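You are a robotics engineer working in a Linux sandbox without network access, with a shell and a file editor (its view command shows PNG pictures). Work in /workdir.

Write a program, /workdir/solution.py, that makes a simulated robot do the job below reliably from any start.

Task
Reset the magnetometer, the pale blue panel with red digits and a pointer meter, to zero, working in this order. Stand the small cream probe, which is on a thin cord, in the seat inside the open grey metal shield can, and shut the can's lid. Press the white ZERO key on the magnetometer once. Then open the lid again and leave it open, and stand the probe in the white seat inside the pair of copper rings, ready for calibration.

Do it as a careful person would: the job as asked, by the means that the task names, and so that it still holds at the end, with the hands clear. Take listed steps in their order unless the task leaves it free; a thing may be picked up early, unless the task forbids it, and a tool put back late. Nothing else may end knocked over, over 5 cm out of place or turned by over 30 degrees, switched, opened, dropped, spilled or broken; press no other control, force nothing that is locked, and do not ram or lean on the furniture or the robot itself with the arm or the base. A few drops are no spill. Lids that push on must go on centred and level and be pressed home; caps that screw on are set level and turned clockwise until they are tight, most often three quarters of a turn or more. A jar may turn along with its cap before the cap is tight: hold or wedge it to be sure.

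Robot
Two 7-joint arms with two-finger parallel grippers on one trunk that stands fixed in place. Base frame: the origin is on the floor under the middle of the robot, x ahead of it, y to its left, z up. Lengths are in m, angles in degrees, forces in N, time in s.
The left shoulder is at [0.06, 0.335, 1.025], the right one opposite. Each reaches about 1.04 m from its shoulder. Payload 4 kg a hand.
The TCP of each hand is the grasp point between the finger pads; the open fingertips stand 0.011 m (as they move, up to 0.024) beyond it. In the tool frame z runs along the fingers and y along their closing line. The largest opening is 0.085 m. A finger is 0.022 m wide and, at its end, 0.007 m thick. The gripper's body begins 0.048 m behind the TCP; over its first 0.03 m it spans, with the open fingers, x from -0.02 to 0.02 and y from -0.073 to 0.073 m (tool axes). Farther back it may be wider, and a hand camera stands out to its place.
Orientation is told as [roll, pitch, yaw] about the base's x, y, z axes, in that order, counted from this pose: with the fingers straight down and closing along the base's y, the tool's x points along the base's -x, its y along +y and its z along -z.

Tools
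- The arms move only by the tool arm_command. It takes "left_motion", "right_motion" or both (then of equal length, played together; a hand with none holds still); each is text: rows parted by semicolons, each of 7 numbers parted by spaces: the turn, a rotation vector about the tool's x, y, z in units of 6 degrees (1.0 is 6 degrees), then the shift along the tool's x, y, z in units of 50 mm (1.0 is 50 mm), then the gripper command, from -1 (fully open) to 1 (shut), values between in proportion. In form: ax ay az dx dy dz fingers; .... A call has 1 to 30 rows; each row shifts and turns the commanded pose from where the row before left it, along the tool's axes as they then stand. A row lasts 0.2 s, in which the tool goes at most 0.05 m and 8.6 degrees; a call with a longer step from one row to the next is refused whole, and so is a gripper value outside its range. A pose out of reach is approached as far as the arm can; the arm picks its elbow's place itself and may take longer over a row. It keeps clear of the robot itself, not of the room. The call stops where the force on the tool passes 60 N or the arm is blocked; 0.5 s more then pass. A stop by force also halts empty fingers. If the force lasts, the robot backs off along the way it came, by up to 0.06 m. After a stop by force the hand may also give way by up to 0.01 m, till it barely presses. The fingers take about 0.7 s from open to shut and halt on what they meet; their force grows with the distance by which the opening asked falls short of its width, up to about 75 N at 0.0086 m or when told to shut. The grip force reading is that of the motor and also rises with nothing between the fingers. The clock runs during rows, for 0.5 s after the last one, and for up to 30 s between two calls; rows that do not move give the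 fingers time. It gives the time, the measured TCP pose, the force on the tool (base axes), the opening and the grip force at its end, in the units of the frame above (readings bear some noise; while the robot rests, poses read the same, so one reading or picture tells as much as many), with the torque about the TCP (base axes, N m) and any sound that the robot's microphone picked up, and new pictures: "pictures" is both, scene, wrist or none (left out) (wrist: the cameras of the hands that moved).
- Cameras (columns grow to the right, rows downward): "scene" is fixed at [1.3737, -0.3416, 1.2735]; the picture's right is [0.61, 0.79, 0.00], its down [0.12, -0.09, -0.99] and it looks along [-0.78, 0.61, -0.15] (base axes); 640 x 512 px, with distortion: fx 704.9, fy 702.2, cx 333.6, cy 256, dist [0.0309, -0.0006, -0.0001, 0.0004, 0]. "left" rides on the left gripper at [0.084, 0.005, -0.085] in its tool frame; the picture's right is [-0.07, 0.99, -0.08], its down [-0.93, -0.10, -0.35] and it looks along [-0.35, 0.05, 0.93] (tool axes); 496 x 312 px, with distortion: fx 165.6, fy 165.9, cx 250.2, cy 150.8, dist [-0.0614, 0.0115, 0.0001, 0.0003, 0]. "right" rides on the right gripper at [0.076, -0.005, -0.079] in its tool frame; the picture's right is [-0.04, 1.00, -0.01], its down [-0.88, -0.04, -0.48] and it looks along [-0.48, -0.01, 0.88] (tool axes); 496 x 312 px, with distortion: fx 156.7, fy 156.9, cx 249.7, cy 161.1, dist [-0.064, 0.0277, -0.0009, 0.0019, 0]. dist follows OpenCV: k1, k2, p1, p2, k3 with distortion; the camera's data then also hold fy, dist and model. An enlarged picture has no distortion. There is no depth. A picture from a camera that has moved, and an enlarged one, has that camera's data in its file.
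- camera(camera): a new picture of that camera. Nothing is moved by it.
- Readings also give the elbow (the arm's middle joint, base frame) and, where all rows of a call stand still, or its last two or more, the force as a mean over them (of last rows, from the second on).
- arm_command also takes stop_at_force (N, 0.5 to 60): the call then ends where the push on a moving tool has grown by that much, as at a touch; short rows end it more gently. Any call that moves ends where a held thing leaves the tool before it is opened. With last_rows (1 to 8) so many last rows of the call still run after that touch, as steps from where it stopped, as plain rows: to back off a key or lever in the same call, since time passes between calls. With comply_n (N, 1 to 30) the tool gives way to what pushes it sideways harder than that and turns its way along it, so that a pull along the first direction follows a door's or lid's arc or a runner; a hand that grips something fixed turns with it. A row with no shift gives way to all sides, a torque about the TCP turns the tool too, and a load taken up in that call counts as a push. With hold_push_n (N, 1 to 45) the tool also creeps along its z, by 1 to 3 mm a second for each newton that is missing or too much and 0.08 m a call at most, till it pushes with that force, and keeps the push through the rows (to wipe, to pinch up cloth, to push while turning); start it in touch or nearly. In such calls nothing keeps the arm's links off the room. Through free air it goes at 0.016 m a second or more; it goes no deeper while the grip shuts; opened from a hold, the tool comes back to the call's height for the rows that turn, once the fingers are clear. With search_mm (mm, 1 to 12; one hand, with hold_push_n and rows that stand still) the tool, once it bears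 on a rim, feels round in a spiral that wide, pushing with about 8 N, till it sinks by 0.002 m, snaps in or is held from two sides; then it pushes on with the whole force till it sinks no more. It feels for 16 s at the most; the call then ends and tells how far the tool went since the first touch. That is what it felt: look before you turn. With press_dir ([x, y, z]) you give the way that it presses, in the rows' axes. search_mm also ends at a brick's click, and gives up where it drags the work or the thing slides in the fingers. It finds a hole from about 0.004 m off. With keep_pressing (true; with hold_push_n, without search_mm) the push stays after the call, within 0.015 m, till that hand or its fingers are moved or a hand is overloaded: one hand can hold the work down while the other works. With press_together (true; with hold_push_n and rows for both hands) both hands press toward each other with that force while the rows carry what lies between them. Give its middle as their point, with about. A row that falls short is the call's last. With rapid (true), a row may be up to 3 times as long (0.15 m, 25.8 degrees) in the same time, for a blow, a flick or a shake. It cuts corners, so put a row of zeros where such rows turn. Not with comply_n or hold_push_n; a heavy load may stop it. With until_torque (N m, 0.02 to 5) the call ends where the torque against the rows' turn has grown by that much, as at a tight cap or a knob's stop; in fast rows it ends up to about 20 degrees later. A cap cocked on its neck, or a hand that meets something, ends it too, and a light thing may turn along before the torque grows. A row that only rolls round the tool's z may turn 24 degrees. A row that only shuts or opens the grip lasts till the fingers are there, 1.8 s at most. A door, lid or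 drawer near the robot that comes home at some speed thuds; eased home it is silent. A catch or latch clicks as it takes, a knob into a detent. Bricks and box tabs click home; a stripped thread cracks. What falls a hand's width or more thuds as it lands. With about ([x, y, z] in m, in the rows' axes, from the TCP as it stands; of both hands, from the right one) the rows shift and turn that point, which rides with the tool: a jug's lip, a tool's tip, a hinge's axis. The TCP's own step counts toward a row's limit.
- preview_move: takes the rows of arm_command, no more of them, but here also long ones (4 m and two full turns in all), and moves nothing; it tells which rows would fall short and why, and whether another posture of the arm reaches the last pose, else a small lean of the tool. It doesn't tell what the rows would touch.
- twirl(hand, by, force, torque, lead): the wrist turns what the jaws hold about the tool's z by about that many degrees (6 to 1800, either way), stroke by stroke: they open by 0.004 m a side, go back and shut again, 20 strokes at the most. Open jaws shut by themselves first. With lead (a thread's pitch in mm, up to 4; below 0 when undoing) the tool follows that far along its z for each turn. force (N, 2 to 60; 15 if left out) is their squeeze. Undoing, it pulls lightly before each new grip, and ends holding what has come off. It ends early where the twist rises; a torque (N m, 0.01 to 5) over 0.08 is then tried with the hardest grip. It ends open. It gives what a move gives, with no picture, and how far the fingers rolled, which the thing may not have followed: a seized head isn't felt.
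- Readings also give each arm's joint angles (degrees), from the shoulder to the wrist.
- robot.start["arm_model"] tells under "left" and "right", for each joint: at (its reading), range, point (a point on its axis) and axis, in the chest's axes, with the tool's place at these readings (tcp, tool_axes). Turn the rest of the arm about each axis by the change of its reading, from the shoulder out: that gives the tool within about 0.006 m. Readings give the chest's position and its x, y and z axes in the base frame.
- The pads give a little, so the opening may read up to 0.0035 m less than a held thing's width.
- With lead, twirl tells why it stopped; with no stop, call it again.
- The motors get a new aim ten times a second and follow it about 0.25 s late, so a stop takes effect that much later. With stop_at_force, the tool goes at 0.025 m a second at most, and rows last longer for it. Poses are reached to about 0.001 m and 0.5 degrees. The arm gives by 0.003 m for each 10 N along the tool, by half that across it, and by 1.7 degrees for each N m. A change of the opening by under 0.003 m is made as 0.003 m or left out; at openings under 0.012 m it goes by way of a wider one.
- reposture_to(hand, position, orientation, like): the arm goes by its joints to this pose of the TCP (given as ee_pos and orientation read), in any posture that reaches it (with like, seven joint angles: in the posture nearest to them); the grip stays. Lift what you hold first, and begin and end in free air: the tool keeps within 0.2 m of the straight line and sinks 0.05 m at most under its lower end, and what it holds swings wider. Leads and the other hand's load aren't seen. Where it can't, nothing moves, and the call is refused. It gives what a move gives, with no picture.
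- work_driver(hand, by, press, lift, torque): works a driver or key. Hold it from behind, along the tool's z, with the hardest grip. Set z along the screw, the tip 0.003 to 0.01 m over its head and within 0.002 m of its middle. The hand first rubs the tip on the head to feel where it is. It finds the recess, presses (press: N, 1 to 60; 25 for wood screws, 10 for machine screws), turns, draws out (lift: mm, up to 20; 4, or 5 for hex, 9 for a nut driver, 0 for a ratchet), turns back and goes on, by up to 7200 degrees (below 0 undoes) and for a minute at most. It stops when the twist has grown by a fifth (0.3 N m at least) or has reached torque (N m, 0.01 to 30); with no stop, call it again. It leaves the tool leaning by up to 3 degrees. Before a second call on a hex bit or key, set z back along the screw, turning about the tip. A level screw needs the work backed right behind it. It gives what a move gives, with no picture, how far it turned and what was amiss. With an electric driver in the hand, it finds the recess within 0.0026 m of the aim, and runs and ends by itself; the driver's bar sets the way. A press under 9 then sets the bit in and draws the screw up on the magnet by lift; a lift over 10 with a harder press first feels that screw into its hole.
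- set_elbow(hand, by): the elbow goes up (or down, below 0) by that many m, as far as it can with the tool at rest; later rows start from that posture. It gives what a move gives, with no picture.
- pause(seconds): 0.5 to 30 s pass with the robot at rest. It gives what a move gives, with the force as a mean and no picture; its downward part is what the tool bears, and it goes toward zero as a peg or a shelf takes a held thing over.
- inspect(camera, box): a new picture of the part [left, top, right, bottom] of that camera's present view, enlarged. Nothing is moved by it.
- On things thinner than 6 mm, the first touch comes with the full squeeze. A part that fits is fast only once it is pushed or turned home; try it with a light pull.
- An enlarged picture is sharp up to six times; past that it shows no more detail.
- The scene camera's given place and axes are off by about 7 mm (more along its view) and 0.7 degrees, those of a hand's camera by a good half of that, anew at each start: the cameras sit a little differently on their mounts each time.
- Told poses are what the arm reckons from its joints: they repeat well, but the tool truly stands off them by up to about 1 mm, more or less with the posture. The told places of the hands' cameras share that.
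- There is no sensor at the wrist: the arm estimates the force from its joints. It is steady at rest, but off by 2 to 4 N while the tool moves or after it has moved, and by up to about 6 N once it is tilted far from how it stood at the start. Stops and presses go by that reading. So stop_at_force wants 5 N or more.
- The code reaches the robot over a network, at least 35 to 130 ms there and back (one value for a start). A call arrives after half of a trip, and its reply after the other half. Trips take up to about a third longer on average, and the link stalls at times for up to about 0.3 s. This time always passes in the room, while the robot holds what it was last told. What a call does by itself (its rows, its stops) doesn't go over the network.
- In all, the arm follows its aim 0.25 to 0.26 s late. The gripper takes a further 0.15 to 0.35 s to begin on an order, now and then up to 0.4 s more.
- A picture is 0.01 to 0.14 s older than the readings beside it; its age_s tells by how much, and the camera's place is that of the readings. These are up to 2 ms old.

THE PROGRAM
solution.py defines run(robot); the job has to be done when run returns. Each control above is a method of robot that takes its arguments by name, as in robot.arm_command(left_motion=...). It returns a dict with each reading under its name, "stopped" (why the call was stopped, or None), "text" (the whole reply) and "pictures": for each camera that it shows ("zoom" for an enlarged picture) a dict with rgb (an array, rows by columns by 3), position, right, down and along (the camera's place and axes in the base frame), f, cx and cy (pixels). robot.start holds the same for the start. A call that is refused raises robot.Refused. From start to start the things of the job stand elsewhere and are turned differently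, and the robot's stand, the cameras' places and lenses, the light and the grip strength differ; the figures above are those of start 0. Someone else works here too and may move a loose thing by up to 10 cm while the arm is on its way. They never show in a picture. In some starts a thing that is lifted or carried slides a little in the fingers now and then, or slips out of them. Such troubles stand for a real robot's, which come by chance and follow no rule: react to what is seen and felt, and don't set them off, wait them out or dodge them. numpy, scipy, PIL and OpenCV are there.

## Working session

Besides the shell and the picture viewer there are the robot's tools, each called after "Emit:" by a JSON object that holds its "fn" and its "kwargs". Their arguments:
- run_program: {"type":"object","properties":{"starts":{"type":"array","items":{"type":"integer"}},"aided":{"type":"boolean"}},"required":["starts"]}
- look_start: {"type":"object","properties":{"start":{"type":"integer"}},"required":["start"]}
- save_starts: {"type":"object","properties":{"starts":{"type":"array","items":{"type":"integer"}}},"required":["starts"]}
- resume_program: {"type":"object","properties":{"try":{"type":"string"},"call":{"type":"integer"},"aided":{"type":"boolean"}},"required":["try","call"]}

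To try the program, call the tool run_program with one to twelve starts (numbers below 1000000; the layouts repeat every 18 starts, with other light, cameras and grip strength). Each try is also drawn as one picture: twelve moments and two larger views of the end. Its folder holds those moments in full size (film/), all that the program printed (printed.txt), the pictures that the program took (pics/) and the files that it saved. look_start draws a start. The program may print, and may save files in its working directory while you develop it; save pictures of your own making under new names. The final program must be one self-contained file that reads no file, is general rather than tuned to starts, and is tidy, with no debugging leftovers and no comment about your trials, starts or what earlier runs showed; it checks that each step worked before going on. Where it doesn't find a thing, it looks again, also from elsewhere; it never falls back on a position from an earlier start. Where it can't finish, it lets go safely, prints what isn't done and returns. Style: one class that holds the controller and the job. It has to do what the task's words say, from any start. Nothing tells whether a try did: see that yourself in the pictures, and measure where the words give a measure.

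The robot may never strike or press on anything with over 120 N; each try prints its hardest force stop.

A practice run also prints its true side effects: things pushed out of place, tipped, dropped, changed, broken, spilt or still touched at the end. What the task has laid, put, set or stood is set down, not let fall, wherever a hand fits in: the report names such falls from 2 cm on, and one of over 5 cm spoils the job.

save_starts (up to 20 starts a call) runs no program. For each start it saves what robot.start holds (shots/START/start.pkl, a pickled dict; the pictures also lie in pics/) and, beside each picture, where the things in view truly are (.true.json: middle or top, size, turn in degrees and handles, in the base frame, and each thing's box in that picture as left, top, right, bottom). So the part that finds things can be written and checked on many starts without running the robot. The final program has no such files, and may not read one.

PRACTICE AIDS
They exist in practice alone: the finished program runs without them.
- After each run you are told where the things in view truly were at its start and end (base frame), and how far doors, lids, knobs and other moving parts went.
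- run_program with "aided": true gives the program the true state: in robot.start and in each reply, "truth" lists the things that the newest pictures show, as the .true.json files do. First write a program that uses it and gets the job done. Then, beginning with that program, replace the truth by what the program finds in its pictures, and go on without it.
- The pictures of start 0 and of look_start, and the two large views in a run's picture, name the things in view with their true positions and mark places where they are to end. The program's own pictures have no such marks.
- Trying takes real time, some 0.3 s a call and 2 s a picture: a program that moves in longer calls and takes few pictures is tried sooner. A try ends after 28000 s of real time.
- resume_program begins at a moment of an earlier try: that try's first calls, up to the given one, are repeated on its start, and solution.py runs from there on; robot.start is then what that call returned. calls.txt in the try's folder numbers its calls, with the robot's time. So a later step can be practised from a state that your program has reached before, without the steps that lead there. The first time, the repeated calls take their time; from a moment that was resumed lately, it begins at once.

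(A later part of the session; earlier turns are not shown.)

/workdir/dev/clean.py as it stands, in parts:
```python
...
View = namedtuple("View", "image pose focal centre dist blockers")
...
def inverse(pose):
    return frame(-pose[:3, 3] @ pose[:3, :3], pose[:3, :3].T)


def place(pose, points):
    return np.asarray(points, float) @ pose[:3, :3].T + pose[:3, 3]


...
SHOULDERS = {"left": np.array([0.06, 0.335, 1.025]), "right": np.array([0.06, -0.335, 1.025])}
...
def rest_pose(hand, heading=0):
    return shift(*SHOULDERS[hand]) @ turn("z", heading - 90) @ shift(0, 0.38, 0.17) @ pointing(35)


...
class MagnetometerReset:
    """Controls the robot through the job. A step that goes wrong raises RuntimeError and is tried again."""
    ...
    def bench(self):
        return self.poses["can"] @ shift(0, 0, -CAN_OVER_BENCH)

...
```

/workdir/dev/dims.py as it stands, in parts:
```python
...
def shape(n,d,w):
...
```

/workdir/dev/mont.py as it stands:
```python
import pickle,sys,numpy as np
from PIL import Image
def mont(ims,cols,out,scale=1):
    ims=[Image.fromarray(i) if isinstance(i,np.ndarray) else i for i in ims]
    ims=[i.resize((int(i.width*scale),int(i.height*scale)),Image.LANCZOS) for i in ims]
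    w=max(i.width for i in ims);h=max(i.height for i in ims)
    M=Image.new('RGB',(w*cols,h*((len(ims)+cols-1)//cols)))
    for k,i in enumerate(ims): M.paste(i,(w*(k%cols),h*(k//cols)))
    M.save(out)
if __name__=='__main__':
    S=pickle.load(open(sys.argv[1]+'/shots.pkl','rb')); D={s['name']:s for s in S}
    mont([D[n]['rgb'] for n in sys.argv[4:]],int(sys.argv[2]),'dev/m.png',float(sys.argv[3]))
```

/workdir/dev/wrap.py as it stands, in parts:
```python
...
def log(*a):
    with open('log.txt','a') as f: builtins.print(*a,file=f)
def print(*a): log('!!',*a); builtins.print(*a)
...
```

```bash
cd /workdir && cat > dev/summ.py <<'E'
import sys,re,glob
import numpy as np
for d in sys.argv[1:]:
    L=open(d+'/log.txt').read().splitlines();sup={};att=[];cl=[];F=(0,'');tr=[];st=[]
    for l in L:
        m=re.match(r'\d+_(\w+) (\d )?.*sup ([\d.]+)',l)
        if m: sup.setdefault(m[1]+(m[2] or '').strip(),[]).append(float(m[3]))
        if l.startswith('=='): att.append({'True':'T ','False':'f','None':'x'}[l.split()[3]])
        if l.startswith('!!'): tr.append(l[3:110])
        m=re.match(r'\s+#(\d+) .* F \[(.*?)\].*q \[.*?\](.*)',l)
        if m:
            f=np.linalg.norm(np.array(m[2].split(),float));F=max(F,(round(f),'#'+m[1]))
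            for w in re.findall(r'click|thud|crack|\bsnap',m[3]): cl.append(w+'#'+m[1])
            if 'blocked' in m[3]: st.append('blocked#'+m[1])
    print(d[5:],''.join(att),'| F',*F,'|',*cl,*st,'|',' '.join('%s %.2f'%(k,min(v)) for k,v in sup.items()))
    for t in tr: print('     ',t)
E
python3 dev/summ.py runs/015_*; grep -n "" runs/015_start6/log.txt | cut -c1-230 | awk '/plan/{p=1} p' | head -90
```

```text
015_start17 T T T T fT T fT T T x | F 13 #84 | click#84 click#102 | pads1 0.97 COIL2 0.60 CAN2 0.71 LID 0.74 CAN1 0.81 find 0.74 PROBE2 0.69 KEYS2 0.90 COIL1 0.87
015_start6 T T T xT fT T fT T T x | F 21 #203 | click#203 click#221 | pads1 0.95 COIL2 0.75 CAN2 0.76 LID 0.75 CAN1 0.57 find 0.76 PROBE2 0.59 KEYS2 0.92 COIL1 0.81
      Trouble: the probe does not go into the seat
015_start9 T T T T fT T fT T T x | F 10 #98 | click#98 click#118 | pads1 0.95 COIL2 0.71 CAN2 0.70 LID 0.63 CAN1 0.87 find 0.48 PROBE2 0.79 KEYS2 0.86 COIL1 0.85
35:plan ('right', 'quarter', 0.0, 'tcp', array([  0. , -16.8,  99.5]), 'tilt', 38.0, 'cost 0.08', '[ 1.8 -0.1 -0.8] [ 0. -0.  0.]') cpu 1.4
36:   #43 t83 l [-343.8 -266.4  295.7] F [ 4  0 -3] w85.1 q [ 16 -16  12 102   6  58  -6]   115.0
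37:   #44 t85 l [-343.6 -266.2  294.7] F [ 4  0 -3] w85.1 q [  0 -16   1 102   0  58   1]   115.0
38:   #45 t89 r [   5.5 -137.5  209.9] F [ 1 -1  1] w85.1 q [ 26  23 -25  82  46  55 -64]   115.0
39:047_pads 1 [   4.8 -135.5  204.3] [-104.1 -104.3  -37.9] sup 0.95 moved [-2.1 -0.7  5.6]
40:   #48 t91 r [ 60.3 -91.9 130.5] F [0 0 0] w85.1 q [ 15  31 -28  80  39  52 -53]   115.0
41:   #50 t93 r [-48.7 -91.3 129.1] F [0 0 2] w85.1 q [ 29  39 -25  65  42  61 -58]   115.0
42:051_CAN 2 [0.3 0.2 0.4] [ 0.  -0.   0.2] sup 0.82 moved [-1.6  0.3  1.1]
43:052_CAN 1 [-1.6 -0.6 -0.4] [ 0.  -0.   0.2] sup 0.57 moved [-1.9 -0.9 -0.7]
44:   #53 t95 r [-48.5 -91.3 129.6] F [0 0 2] w44.4 q [ 29  39 -25  65  42  61 -58]   115.0
45:   #54 t98 r [210.7  38.6  87.1] F [-1 -1 -1] w44.4 q [ -1  39 -25  79  46  33 -44]   115.0
46:056_PROBE 2 [210.7  80.2 -42.5] [-0.2 -0.3 -0.3] sup 1.00 moved [-1.3 -2.7  0.6] centre [210.5  80.3   2.5] true centre [210.4  80.4   3. ] tilt 0
47:   #57 t101 r [209.5  63.4  57.5] F [ 2 -1  0] w44.4 q [ -1  44 -25  74  46  33 -42]   115.0
48:   #58 t102 r [209.8  63.5  57.6] F [ 1 -1  0] w27.9 q [ -1  44 -25  74  46  33 -42]   115.0
49:   #59 t103 r [210.4  63.7  97.8] F [ 1  0 -1] w27.9 q [ -2  42 -28  70  43  39 -37]   115.0
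50:   #60 t107 r [  0.1 -16.8 143.9] F [0 0 2] w27.9 q [ 23  40 -25  65  48  53 -57]   115.0
51:062_PROBE 2 [ 0.3 11.5 46. ] [ 7.8 -0.3  0.2] sup 0.94 moved [-0.3 11.3  1.5] centre [ 0.   5.4 90.6] true centre [-0.   0.3 90. ] tilt 0
52:   #63 t109 r [  0.9 -14.2 137.2] F [-1  0  0] w27.9 q [ 21  44 -29  54  42  64 -47]   115.0
53:   #64 t110 r [ -0.  -14.2 130.1] F [ 0 -1  3] w27.9 q [ 22  45 -28  55  42  62 -48] row 5 (right hand): the force on the tool changed by as much as was asked;  115.0
54:   #65 t111 r [  0.4 -14.9 142.4] F [-1  1 -2] w27.9 q [ 22  44 -29  53  41  64 -47]   115.0
55:067_PROBE 2 [-0.1 -0.2 41.4] [0.1 0.1 0.3] sup 0.95 moved [ 0.   0.  -0.1] centre [-0.  -0.3 86.4] true centre [-0.4 -5.7 87. ] tilt 8
56:   #68 t113 r [  1.3 -14.1 137.5] F [-1 -1 -1] w27.9 q [ 22  44 -28  54  41  63 -47]   115.0
57:   #69 t114 r [  0.2 -14.6 130.1] F [-1 -2  0] w27.9 q [ 22  44 -28  55  41  62 -48] row 5 (right hand): the force on the tool changed by as much as was asked;  115.0
58:   #70 t115 r [  1.2 -14.2 143.6] F [ 0 -1  0] w27.9 q [ 22  45 -28  52  41  65 -46]   115.0
59:072_PROBE 2 [ 0.4 -0.1 41.6] [-0.1 -0.2 -0.3] sup 0.92 moved [-0.9  0.  -0.9] centre [ 0.3 -0.  86.6] true centre [ 0.6 -5.7 87. ] tilt 8
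60:   #73 t117 r [  0.5 -12.1 137.6] F [ 0 -1  1] w27.9 q [ 22  45 -28  54  41  63 -47]   115.0
61:   #74 t118 r [  2.4 -11.2 129.7] F [1 0 6] w27.9 q [ 22  45 -28  54  41  63 -47]   115.0
62:   #75 t120 r [  2.6 -10.9 129.5] F [1 0 1] w27.9 q [ 22  45 -27  55  41  62 -47] row 3 (right hand): the force on the tool changed by as much as was asked;  115.0
63:   #76 t120 r [  0.7 -12.2 143.6] F [-1 -1  0] w27.9 q [ 22  45 -28  51  40  66 -45]   115.0
64:078_PROBE 2 [ 0.3  0.9 41.4] [-0.9 -0.   0.2] sup 0.88 moved [0.8 0.2 0. ] centre [ 0.3  1.6 86.4] true centre [ 0.7 -4.7 88. ] tilt 10
65:   #79 t122 r [  2.4 -16.2 139.3] F [-1 -1  0] w27.9 q [ 22  44 -27  54  40  64 -46]   115.0
66:   #80 t124 r [  0.9 -16.  130.4] F [ 0 -1  2] w27.9 q [ 22  44 -27  55  40  62 -47] row 5 (right hand): the force on the tool changed by as much as was asked;  115.0
67:   #81 t124 r [  1.5 -16.3 143.3] F [-1  0  0] w27.9 q [ 22  44 -27  53  40  64 -46]   115.0
68:083_PROBE 2 [ 1.5 -2.1 42.3] [-0.2 -0.1  0.3] sup 0.90 moved [ 1.1 -0.   1. ] centre [ 1.4 -1.9 87.3] true centre [ 1.5 -7.8 88. ] tilt 9
69:   #84 t126 r [  4.  -13.9 138.5] F [ 0 -1  0] w27.9 q [ 22  44 -27  54  40  64 -46]   115.0
70:   #85 t128 r [  4.1 -14.3 132.9] F [-1 -1  1] w27.9 q [ 22  44 -27  56  40  62 -47] row 5 (right hand): the force on the tool changed by as much as was asked;  115.0
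71:   #86 t128 r [  3.6 -14.  144. ] F [ 0 -1  0] w27.9 q [ 22  44 -27  52  39  65 -45]   115.0
72:088_PROBE 2 [ 3.2 -0.6 41.8] [-0.6 -0.1  0.2] sup 0.92 moved [ 0.6  0.  -0.1] centre [ 3.1 -0.1 86.8] true centre [ 3.6 -5.9 88. ] tilt 9
73:   #89 t130 r [ -1.2 -14.1 139.3] F [-1  0  0] w27.9 q [ 23  44 -26  54  40  63 -47]   115.0
74:   #90 t132 r [ -1.6 -13.6 130.1] F [-1 -1  1] w27.9 q [ 22  44 -26  54  40  62 -47] row 5 (right hand): the force on the tool changed by as much as was asked;  115.0
75:   #91 t133 r [ -0.5 -14.  143.7] F [0 0 0] w27.9 q [ 23  45 -26  51  39  65 -45]   115.0
76:093_PROBE 2 [-0.7 -4.3 42.6] [-3.  -0.2  0.1] sup 0.82 moved [ 0.6 -3.7  1. ] centre [-0.9 -1.9 87.5] true centre [-0.4 -6.7 89. ] tilt 10
77:   #94 t134 r [  2.   -9.8 138.3] F [1 0 0] w27.9 q [ 22  45 -26  52  39  64 -45]   115.0
78:   #95 t135 r [  1.5 -10.  129. ] F [0 1 4] w27.9 q [ 22  44 -26  55  40  61 -47]   115.0
79:   #96 t137 r [  1.8  -9.  128.7] F [1 0 0] w27.9 q [ 23  44 -25  55  40  61 -47] row 4 (right hand): the force on the tool changed by as much as was asked;  115.0
80:   #97 t138 r [  0.8  -9.9 143.6] F [-1  0 -2] w27.9 q [ 23  45 -26  50  38  66 -44]   115.0
81:099_PROBE 2 [-0.2 -1.4 37.5] [-3.   0.1  0.5] sup 0.85 moved [ 0.3 -4.2 -3.9] centre [-0.2  1.  82.5] true centre [ 0.7 -3.7 88. ] tilt 11
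82:   #100 t139 r [  0.5 -18.5 138.8] F [0 0 0] w27.9 q [ 23  43 -25  55  39  63 -47]   115.0
83:   #101 t140 r [  2.1 -17.8 130.3] F [0 0 6] w27.9 q [ 22  43 -25  57  39  61 -47]   115.0
84:   #102 t142 r [  2.2 -17.8 130.3] F [ 0 -1  1] w27.9 q [ 22  43 -25  57  39  61 -47] row 3 (right hand): the force on the tool changed by as much as was asked;  115.0
85:   #103 t143 r [  1.2 -19.3 143.9] F [ 1  1 -1] w27.9 q [ 23  44 -25  53  38  65 -45]   115.0
86:105_PROBE 2 [ 1.6 -5.8 42.5] [-0.7 -0.3 -0. ] sup 0.90 moved [ 1.  -0.   0.7] centre [ 1.4 -5.2 87.5] true centre [  1.3 -12.8  89. ] tilt 11
87:   #106 t144 r [  2.9 -12.1 137.3] F [ 0  0 -2] w27.9 q [ 23  44 -25  54  38  63 -45]   115.0
88:   #107 t146 r [  2.6 -11.8 129.2] F [ 1 -1  3] w27.9 q [ 23  44 -24  56  38  61 -47]   115.0
89:   #108 t147 r [  2.9 -11.2 128.9] F [ 0  0 -1] w27.9 q [ 23  44 -24  55  38  61 -46] row 4 (right hand): the force on the tool changed by as much as was asked;  115.0
90:   #109 t148 r [  2.1 -13.4 143.2] F [ 0 -1 -1] w27.9 q [ 23  44 -25  53  37  64 -44]   115.0
91:111_PROBE 2 [ 1.9  0.7 41.2] [-0.3 -0.1  0.5] sup 0.90 moved [-0.1 -0.1 -0.7] centre [ 1.8  0.9 86.2] true centre [ 2.6 -6.8 88. ] tilt 12
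92:   #112 t149 r [ -2.  -11.7 138.4] F [-1 -1  0] w27.9 q [ 24  44 -24  54  38  62 -46]   115.0
93:   #113 t151 r [ -1.1 -11.9 129.2] F [-1 -3  3] w27.9 q [ 23  44 -24  54  38  61 -46]   115.0
94:   #114 t152 r [ -0.7 -12.  129. ] F [ 0 -1  0] w27.9 q [ 23  44 -24  55  38  61 -46] row 3 (right hand): the force on the tool changed by as much as was asked;  115.0
95:   #115 t153 r [ -1.7 -12.6 144.3] F [-1 -1 -1] w27.9 q [ 24  44 -24  51  37  64 -44]   115.0
96:117_PROBE 2 [-1.9  1.3 46.2] [-0.6 -0.3  0.4] sup 0.89 moved [-0.2 -0.1  3.9] centre [-2.1  1.7 91.2] true centre [-1.4 -6.6 89. ] tilt 13
97:   #118 t154 r [  2.6 -15.9 138.4] F [-1 -1 -1] w27.9 q [ 24  43 -23  55  37  62 -46]   115.0
98:   #119 t156 r [  2.8 -16.3 130. ] F [-1 -1  0] w27.9 q [ 23  43 -23  56  37  61 -46] row 5 (right hand): the force on the tool changed by as much as was asked;  115.0
99:   #120 t157 r [  2.  -17.1 143.5] F [ 0  0 -2] w27.9 q [ 23  43 -24  54  37  63 -45]   115.0
100:122_PROBE 2 [ 1.4 -2.4 41. ] [0.2 0.1 0.4] sup 0.97 moved [-0.1  0.4 -0.5] centre [ 1.5 -2.6 86. ] true centre [  1.4 -10.8  88. ] tilt 13
101:   #123 t158 r [ -0.4 -16.3 140.1] F [ 0 -2 -1] w27.9 q [ 24  44 -23  53  37  64 -45]   115.0
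102:   #124 t161 r [ -2.1 -15.9 130.2] F [ 0 -1  1] w27.9 q [ 24  44 -23  55  37  62 -46] row 6 (right hand): the force on the tool changed by as much as was asked;  115.0
103:   #125 t162 r [ -1.3 -16.4 143.9] F [-1 -1 -1] w27.9 q [ 24  44 -23  53  36  64 -44]   115.0
104:127_PROBE 2 [-1.7 -4.9 42.1] [-1.5 -0.1  0.4] sup 0.89 moved [-0.1 -2.8  0.8] centre [-1.8 -3.7 87.1] true centre [ -1.6 -10.6  89. ] tilt 13
105:   #128 t163 r [  0.8  -7.3 140. ] F [-1 -1  0] w27.9 q [ 24  45 -23  51  36  64 -44]   115.0
106:   #129 t165 r [  1.   -7.7 128.1] F [ 0 -1  4] w27.9 q [ 23  45 -23  53  36  62 -44]   115.0
107:   #130 t166 r [  0.9  -7.5 127.9] F [0 0 1] w27.9 q [ 24  45 -22  54  36  61 -45] row 4 (right hand): the force on the tool changed by as much as was asked;  115.0
108:   #131 t167 r [  0.1  -7.6 145.3] F [ 2 -1 -1] w27.9 q [ 24  45 -23  50  35  65 -43]   115.0
109:133_PROBE 2 [-1.8  7.3 45.9] [-0.3  0.1  0.5] sup 0.85 moved [-1.2  0.9  3.3] centre [-1.7  7.5 90.9] true centre [ 0.8 -2.7 90. ] tilt 14
110:   #134 t168 r [  1.  -20.5 138.9] F [ 0 -1  0] w27.9 q [ 24  43 -22  55  36  62 -45]   115.0
111:   #135 t170 r [  1.  -20.1 131.5] F [-2 -1  2] w27.9 q [ 24  43 -22  56  36  61 -46] row 5 (right hand): the force on the tool changed by as much as was asked;  115.0
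112:   #136 t171 r [  0.8 -21.6 144.1] F [-1 -1 -2] w27.9 q [ 24  43 -22  54  35  63 -44]   115.0
113:!! Trouble: the probe does not go into the seat
114:   #137 t172 r [  0.7 -21.5 144.8] F [-1 -1 -2] w27.9 q [ 24  43 -22  54  35  63 -44]   115.0
115:   #138 t173 r [  0.8 -21.3 184.2] F [-1  0 -2] w27.9 q [ 25  42 -23  47  34  70 -41]   115.0
116:   #139 t177 r [180.4 -83.3  77.6] F [0 0 0] w27.9 q [  4  28 -21  93  32  36 -39]   115.0
117:141_PROBE 2 [179.5 -74.1 -30.1] [-2.6 -0.   0.4] sup 0.88 moved [-0.4 -4.5 -5.1] centre [179.5 -72.   14.9] true centre [180.1 -78.2  23. ] tilt 14
118:   #142 t178 r [181.7 -82.7  65.7] F [ 0 -2 -1] w27.9 q [  4  29 -20  94  33  34 -40]   115.0
119:   #143 t180 r [181.1 -83.3  52.2] F [0 0 2] w27.9 q [  5  30 -19  95  34  32 -41] row 7 (right hand): the force on the tool changed by as much as was asked;  115.0
120:   #144 t182 r [181.1 -83.3  52.2] F [0 1 1] w44.4 q [  5  30 -19  95  34  32 -41]   115.0
121:   #145 t183 r [ 181.9 -103.3   86.9] F [ 0  0 -1] w44.4 q [  3  25 -22  96  31  36 -39]   115.0
122:== attempt 0 None t 183.1
123:   #146 t186 r [ -73.3 -138.1  211.9] F [0 1 1] w44.4 q [ 40  29 -17  70  44  61 -65]   115.0
124:   #147 t188 r [ -73.2 -138.1  212.2] F [0 0 0] w84.7 q [ 40  29 -17  70  45  61 -66]   115.0
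```

```bash
cd /workdir && cat > dev/show.py <<'E'
from util import *
exec(open('dev/clean.py').read())
def load(f):
    d=pickle.load(open(f,'rb'));d['views']=[View(v[0].astype(np.float32),*v[1:]) for v in d['views']];return d
if __name__=='__main__':
    ims=[]
    for f in sys.argv[2:]:
        d=load(f)
        for v in d['views']:
            im=v.image.astype(np.uint8);ims.append(cv2.resize(im,(im.shape[1]*400//im.shape[0],400)))
    mont(ims,int(sys.argv[1]),'dev/m.png')
E
python3 dev/show.py 2 runs/015_start6/062_PROBE.pkl runs/015_start6/067_PROBE.pkl
```

```text
(no output)
```

View /workdir/dev/m.png

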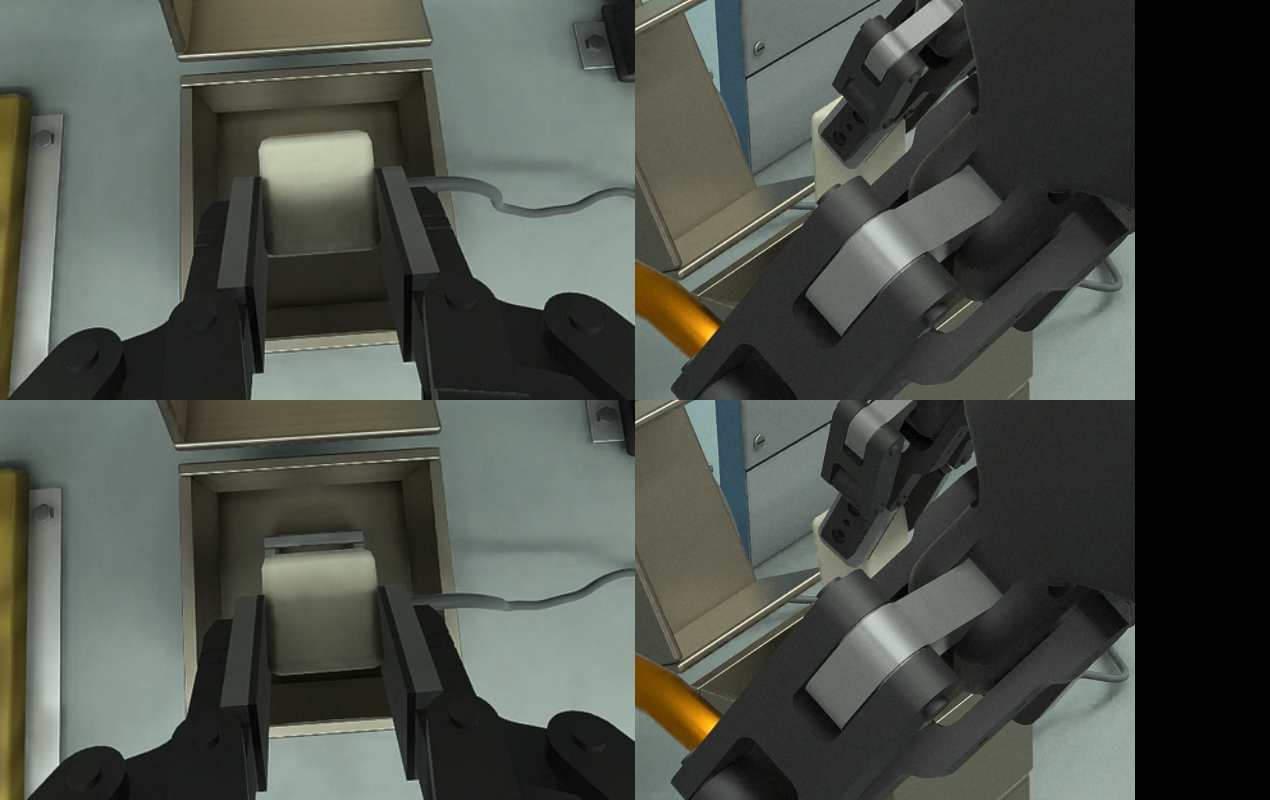

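```bash
cd /workdir && cat > dev/t_cam.py <<'E'
from util import *
exec(open('dev/clean.py').read())
for s in sorted(int(x) for x in os.listdir('shots')):
    if s>17 and s not in (24,28,35,53): continue
    st=pickle.load(open(f'shots/{s}/start.pkl','rb'));T={}
    for f in glob.glob(f'shots/{s}/pics/*.true.json'): T.update({t['name']:t for t in json.load(open(f))['things']})
    M=bench(T,True)
    class R: start=st
    J=MagnetometerReset(R)
    print(s,'yaw %.0f'%np.degrees(np.arctan2(M[1,0],M[0,0])),'can',M[:3,3],'cam',place(inverse(M),st['pictures']['scene']['position']),'base',np.array(st['pictures']['scene']['position']),'rest',*[place(inverse(M),rest_pose(h)[:3,3])[:2] for h in SHOULDERS],'mounts',*[(J.mounts[h][[0,2],3]*1000).round() for h in SHOULDERS])
E
python3 dev/t_cam.py; grep -h "^plan" runs/015_*/log.txt | cut -c1-110
```

```text
0 yaw -40 can [0.51 0.52 0.9 ] cam [ 1.22 -0.11  0.37] base [ 1.37 -0.34  1.27] rest [ 0.07 -0.19] [ 0.5 -0.7] mounts [ 83. -85.] [ 75. -79.]
1 yaw -42 can [0.52 0.51 0.89] cam [ 0.84 -0.15  0.43] base [ 1.04 -0.17  1.33] rest [ 0.06 -0.19] [ 0.51 -0.68] mounts [ 81. -83.] [ 84. -82.]
2 yaw -50 can [0.58 0.42 0.9 ] cam [ 0.76 -0.05  0.43] base [ 1.03 -0.2   1.33] rest [-0.03 -0.16] [ 0.49 -0.59] mounts [ 83. -85.] [ 74. -80.]
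3 yaw -96 can [ 0.69 -0.11  0.9 ] cam [ 0.76 -0.09  0.36] base [ 0.52 -0.85  1.26] rest [-0.42 -0.3 ] [ 0.25 -0.23] mounts [ 77. -79.] [ 76. -79.]
4 yaw -42 can [0.49 0.48 0.91] cam [1.07 0.14 0.53] base [ 1.38 -0.13  1.43] rest [ 0.06 -0.14] [ 0.51 -0.64] mounts [ 83. -81.] [ 81. -78.]
5 yaw -91 can [ 0.73 -0.02  0.9 ] cam [ 0.72 -0.13  0.46] base [ 0.59 -0.74  1.35] rest [-0.35 -0.29] [ 0.32 -0.28] mounts [ 76. -78.] [ 78. -83.]
6 yaw -87 can [0.72 0.01 0.9 ] cam [-0.68 -0.51  0.56] base [0.18 0.66 1.46] rest [-0.34 -0.27] [ 0.33 -0.3 ] mounts [ 76. -81.] [ 84. -85.]
7 yaw -94 can [ 0.68 -0.13  0.9 ] cam [ 0.75 -0.07  0.37] base [ 0.57 -0.87  1.27] rest [-0.45 -0.27] [ 0.22 -0.23] mounts [ 80. -79.] [ 79. -78.]
8 yaw -49 can [0.56 0.43 0.9 ] cam [ 0.77 -0.02  0.36] base [ 1.05 -0.16  1.26] rest [-0.01 -0.16] [ 0.5 -0.6] mounts [ 75. -84.] [ 83. -82.]
9 yaw -87 can [ 0.74 -0.02  0.91] cam [ 0.72 -0.02  0.46] base [ 0.76 -0.75  1.37] rest [-0.37 -0.29] [ 0.3  -0.32] mounts [ 77. -79.] [ 80. -83.]
10 yaw -83 can [0.71 0.04 0.9 ] cam [-0.64 -0.56  0.59] base [0.07 0.61 1.49] rest [-0.32 -0.23] [ 0.34 -0.31] mounts [ 81. -79.] [ 77. -78.]
11 yaw -87 can [ 0.7  -0.04  0.91] cam [ 0.72 -0.16  0.46] base [ 0.58 -0.76  1.36] rest [-0.38 -0.24] [ 0.28 -0.27] mounts [ 79. -84.] [ 84. -82.]
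12 yaw -39 can [0.5  0.53 0.9 ] cam [ 1.05 -0.31  0.68] base [ 1.11 -0.38  1.59] rest [ 0.08 -0.19] [ 0.51 -0.71] mounts [ 82. -84.] [ 77. -84.]
13 yaw -43 can [0.51 0.5  0.91] cam [0.8  0.03 0.53] base [ 1.12 -0.02  1.44] rest [ 0.06 -0.16] [ 0.51 -0.66] mounts [ 75. -82.] [ 79. -82.]
14 yaw -48 can [0.53 0.44 0.91] cam [ 1.14 -0.25  0.47] base [ 1.11 -0.58  1.38] rest [ 0.02 -0.14] [ 0.52 -0.59] mounts [ 81. -84.] [ 85. -83.]
15 yaw -42 can [0.5  0.51 0.9 ] cam [ 1.15 -0.38  0.37] base [ 1.09 -0.55  1.27] rest [ 0.07 -0.17] [ 0.52 -0.67] mounts [ 76. -82.] [ 84. -80.]
16 yaw -38 can [0.47 0.53 0.89] cam [ 1.09 -0.02  0.63] base [ 1.31 -0.16  1.52] rest [ 0.1  -0.17] [ 0.51 -0.69] mounts [ 75. -83.] [ 77. -82.]
17 yaw -132 can [ 0.52 -0.49  0.91] cam [-0.6  -0.57  0.51] base [0.5  0.33 1.42] rest [-0.56 -0.61] [-0.06 -0.16] mounts [ 76. -79.] [ 83. -78.]
24 yaw -87 can [0.72 0.01 0.9 ] cam [ 1.06 -0.25  0.46] base [ 0.53 -1.07  1.36] rest [-0.34 -0.27] [ 0.33 -0.3 ] mounts [ 81. -84.] [ 82. -79.]
28 yaw -83 can [0.71 0.04 0.9 ] cam [1.06 0.13 0.36] base [ 0.96 -1.    1.26] rest [-0.32 -0.23] [ 0.34 -0.31] mounts [ 75. -82.] [ 79. -80.]
35 yaw -132 can [ 0.52 -0.49  0.91] cam [0.75 0.2  0.32] base [ 0.17 -1.18  1.22] rest [-0.56 -0.61] [-0.06 -0.16] mounts [ 77. -83.] [ 80. -81.]
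53 yaw -132 can [ 0.52 -0.49  0.91] cam [ 1.42 -0.37  0.77] base [-0.71 -1.29  1.68] rest [-0.56 -0.61] [-0.06 -0.16] mounts [ 83. -84.] [ 81. -81.]
plan ('right', 'quarter', 90.0, 'tcp', array([  0. , -10.6,  96.4]), 'tilt', 30.0, 'cost 0.24', '[ 1.2 -2.9 -0
plan ('right', 'quarter', 0.0, 'tcp', array([  0. , -16.8,  99.5]), 'tilt', 38.0, 'cost 0.08', '[-258.7  -33. 
plan ('right', 'quarter', 0.0, 'tcp', array([  0. , -16.8,  99.5]), 'tilt', 38.0, 'cost 0.08', '[ 1.8 -0.1 -0.
plan ('left', 'quarter', 0.0, 'tcp', array([  0. , -19.3,  97.3]), 'tilt', 45.0, 'cost 0.06', '[0.3 0.2 0.4] [
plan ('left', 'quarter', 0.0, 'tcp', array([  0. , -16.8,  99.5]), 'tilt', 38.0, 'cost 0.08', '[-258.1  -30.1 
plan ('right', 'quarter', 0.0, 'tcp', array([  0. , -16.8,  99.5]), 'tilt', 38.0, 'cost 0.08', '[-1.9 -0.1 -1.
plan ('left', 'quarter', 0.0, 'tcp', array([  0. , -19.3,  97.3]), 'tilt', 45.0, 'cost 0.06', '[-259.2  -31.4 
```

```bash
cd /workdir && grep -v "^   #" runs/015_start17/log.txt | cut -c1-200; sed -n '/^plan/,/== attempt/p' runs/015_start17/log.txt | head -28 | grep "#" | cut -c1-130
```

```text
spot_coil [-257.6  -28.8   28. ] [0.  0.  0.6]
spot_can [-7.8 -1.6  3. ] [0.  0.  0.6]
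007_pads 1 [   5.5 -142.9  222.4] [-103.2 -104.4  -38.1] sup 0.97 moved [-0.2  4.8 -1.8]
011_COIL 2 [-258.7  -33.    22.8] [ 0.  -0.  -0.2] sup 0.60 moved [-1.2 -4.2 -5.2]
spot_can [-1.5 -2.7  5.8] [ 0.  -0.  -0.2]
019_CAN 2 [ 1.2 -2.9 -0.3] [-0.  -0.  -0.4] sup 0.71 moved [ 2.7 -0.2 -6.1]
019_LID [ 1.5 50.1 60.9] [-102.8    0.3   -0.3] sup 0.74 103.2
020_CAN 1 [3.9 2.4 9.5] [-0.  -0.  -0.4] sup 0.84 moved [2.6 5.3 9.8]
== attempt 0 True t 39.6
spot_magnetometer [-53.2 208.8  78.7] [-0.  -0.  -0.4]
== attempt 0 True t 48.2
030_LID [ 1.3 50.7 61.4] [-102.6    0.3   -0.3] sup 0.82 103.2
== attempt 0 True t 53.8
042_find [212.2  78.4 -41.3] [  0.5   0.2 -90.4] sup 0.74 centre [212.   78.    3.7] true centre [210.7  80.    3. ] tilt 0 cpu 8.8
face_cord [212.2  78.4 -41.3] [ 0.5 -0.2 -0.4]
plan ('right', 'quarter', 90.0, 'tcp', array([  0. , -10.6,  96.4]), 'tilt', 30.0, 'cost 0.24', '[ 1.2 -2.9 -0.3] [-0.  -0.  -0.4]') cpu 2.0
046_CAN 2 [ 1.3 -1.3  0.1] [-0.  -0.  -0.6] sup 0.84 moved [0.  1.6 0.4]
047_CAN 1 [ 1.5 -2.7 -0.5] [-0.  -0.  -0.6] sup 0.81 moved [ 0.3 -1.3 -0.7]
051_PROBE 2 [212.3  79.4 -39.7] [ 0.2 -0.7 -0.4] sup 0.91 moved [0.1 1.  1.5] centre [211.8  79.3   5.2] true centre [210.7  80.    3. ] tilt 0
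057_PROBE 2 [-1.5 -4.7 44.1] [ 0.3  0.4 89.4] sup 0.69 moved [-2.9  2.3 -1.1] centre [-1.1 -4.6 89.1] true centre [-0.9 -2.2 87. ] tilt 1
064_PROBE 2 [ 4.6 -2.3 -0.6] [-2.  -0.7 -2.8] sup 0.93 moved [ 3.4 -0.9 -0.7] centre [ 4.1 -0.7 44.4] true centre [ 2.1  0.5 45. ] tilt 0
== attempt 0 True t 107.3
069_LID [ 1.2 51.2 61.7] [-102.1    0.5   -0.4] sup 0.78 103.2
cheapest ('right', 45, 48)
== attempt 0 False t 151.9
092_LID [ 2.  50.6 61.1] [-0.7  0.  -0.5] sup 0.76 -0.0
== attempt 1 True t 157.6
cheapest ('right', 0, 48)
096_KEYS 2 [-43.7 214.   69.3] [-0.  -0.  -0.7] sup 0.90 moved [ 9.5  5.3 -9.4]
cheapest ('right', 0, 48)
display 2920.5269 0.0
display 5920.9517 0.9473885
display 5904.6587 0.03244871
display 5918.54 0.014056087
== attempt 0 True t 182.2
115_LID [ 2.1 50.3 60.7] [-0.9  0.  -0.5] sup 0.81 -0.0
cheapest ('right', 45, 42)
== attempt 0 False t 220.8
136_LID [ 1.2 50.2 60.7] [-107.7    0.5   -0.4] sup 0.80 108.1
== attempt 1 True t 227.2
plan ('right', 'quarter', 0.0, 'tcp', array([  0. , -16.8,  99.5]), 'tilt', 38.0, 'cost 0.08', '[-258.7  -33.    22.8] [ 0.  -0.  -0.2]') cpu 3.4
140_COIL 2 [-258.6  -31.8   25.2] [-0.  -0.  -0.3] sup 0.76 moved [0.1 1.2 2.4]
141_COIL 1 [-253.3  -24.4   16.5] [-0.  -0.  -0.3] sup 0.87 moved [ 5.2  7.4 -8.7]
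145_PROBE 2 [ 3.2 -4.5  5. ] [-0.5 -0.4 -2.1] sup 0.80 moved [-1.2 -2.5  5.6] centre [ 2.9 -4.1 50. ] true centre [ 2.1  0.5 45. ] tilt 0
151_PROBE 2 [-258.4  -27.8   64.2] [ 1.  -0.  -0.2] sup 0.92 moved [ 1.2  4.6 -6.5] centre [-258.4  -28.6  109.2] true centre [-259.9  -27.5  110. ] tilt 1
158_PROBE 2 [-258.4  -34.4   26.5] [-0.2 -0.3 -0.9] sup 0.90 moved [ 0.3 -2.6  1.3] centre [-258.6  -34.3   71.5] true centre [-258.7  -31.8   70. ] tilt 0
== attempt 0 True t 261.9
163_LID [ 1.  50.9 60.9] [-107.2    0.5   -0.4] sup 0.80 108.1
== attempt 0 True t 269.9
== attempt 0 None t 275.7
   #43 t80 r [ 61.4 -96.6 137.1] F [ 1 -2  0] w85.3 q [-53  -7 -38 120  15  40 -38]   103.2
   #45 t82 r [-47.4 -95.9 137.4] F [ 2 -2  0] w85.3 q [-42   9 -56 110  40  54 -76]   103.2
   #48 t85 r [-47.1 -95.8 137.5] F [ 2 -2  0] w44.5 q [-42   9 -56 110  40  54 -76]   103.2
   #49 t90 r [242.2  78.4  89.7] F [ 0 -2  0] w44.5 q [-93  63 -86  66  36  88  72]   103.2
   #52 t92 r [221.8  79.1  56.5] F [2 0 0] w44.5 q [-92  65 -85  72  38  82  69]   103.2
   #53 t94 r [221.7  79.1  56.8] F [1 0 0] w28.1 q [-92  65 -85  72  38  82  69]   103.2
   #54 t95 r [222.   79.2  97.1] F [ 0 -1 -3] w28.1 q [-91  62 -86  67  35  87  69]   103.2
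   #55 t99 r [ 11.8  -1.8 141.5] F [ 0 -1 -2] w28.1 q [-82  50 -89  87  29  70  45]   103.2
   #58 t101 r [ 13.9   1.7 133.9] F [ 0 -1 -2] w28.1 q [-81  50 -88  87  30  69  46]   103.2
   #59 t102 r [ 14.1   0.9 119.3] F [ 0  0 -2] w28.1 q [-81  51 -87  88  30  68  46]   103.2
   #60 t104 r [13.1  1.6 98.9] F [ 1 -1  0] w28.1 q [-81  52 -86  91  31  65  46] row 8 (right hand): the force on the tool change
   #61 t106 r [13.8  0.7 98.8] F [ 0 -1  0] w43.9 q [-81  52 -86  91  31  65  46]   103.2
   #62 t107 r [ 33.5   0.9 133.6] F [ 0 -1 -1] w43.9 q [-84  50 -88  87  29  70  48]   103.2
   #137 t234 r [-199.5 -126.8  160.4] F [ 1 -2 -1] w84.8 q [ 32  17  10  90  28  62 -76]   108.1
   #139 t236 r [-306.8 -125.3  159.9] F [ 1 -2  0] w84.8 q [ 34  31   9  68  24  71 -75]   108.1
   #142 t238 r [-306.4 -125.2  159.9] F [ 1 -3  0] w43.9 q [ 34  31   9  68  24  72 -75]   108.1
   #143 t243 r [  1.5 -39.3 130.9] F [ 0 -4  1] w43.9 q [ 16   4  19 116  37  39 -67]   108.1
```

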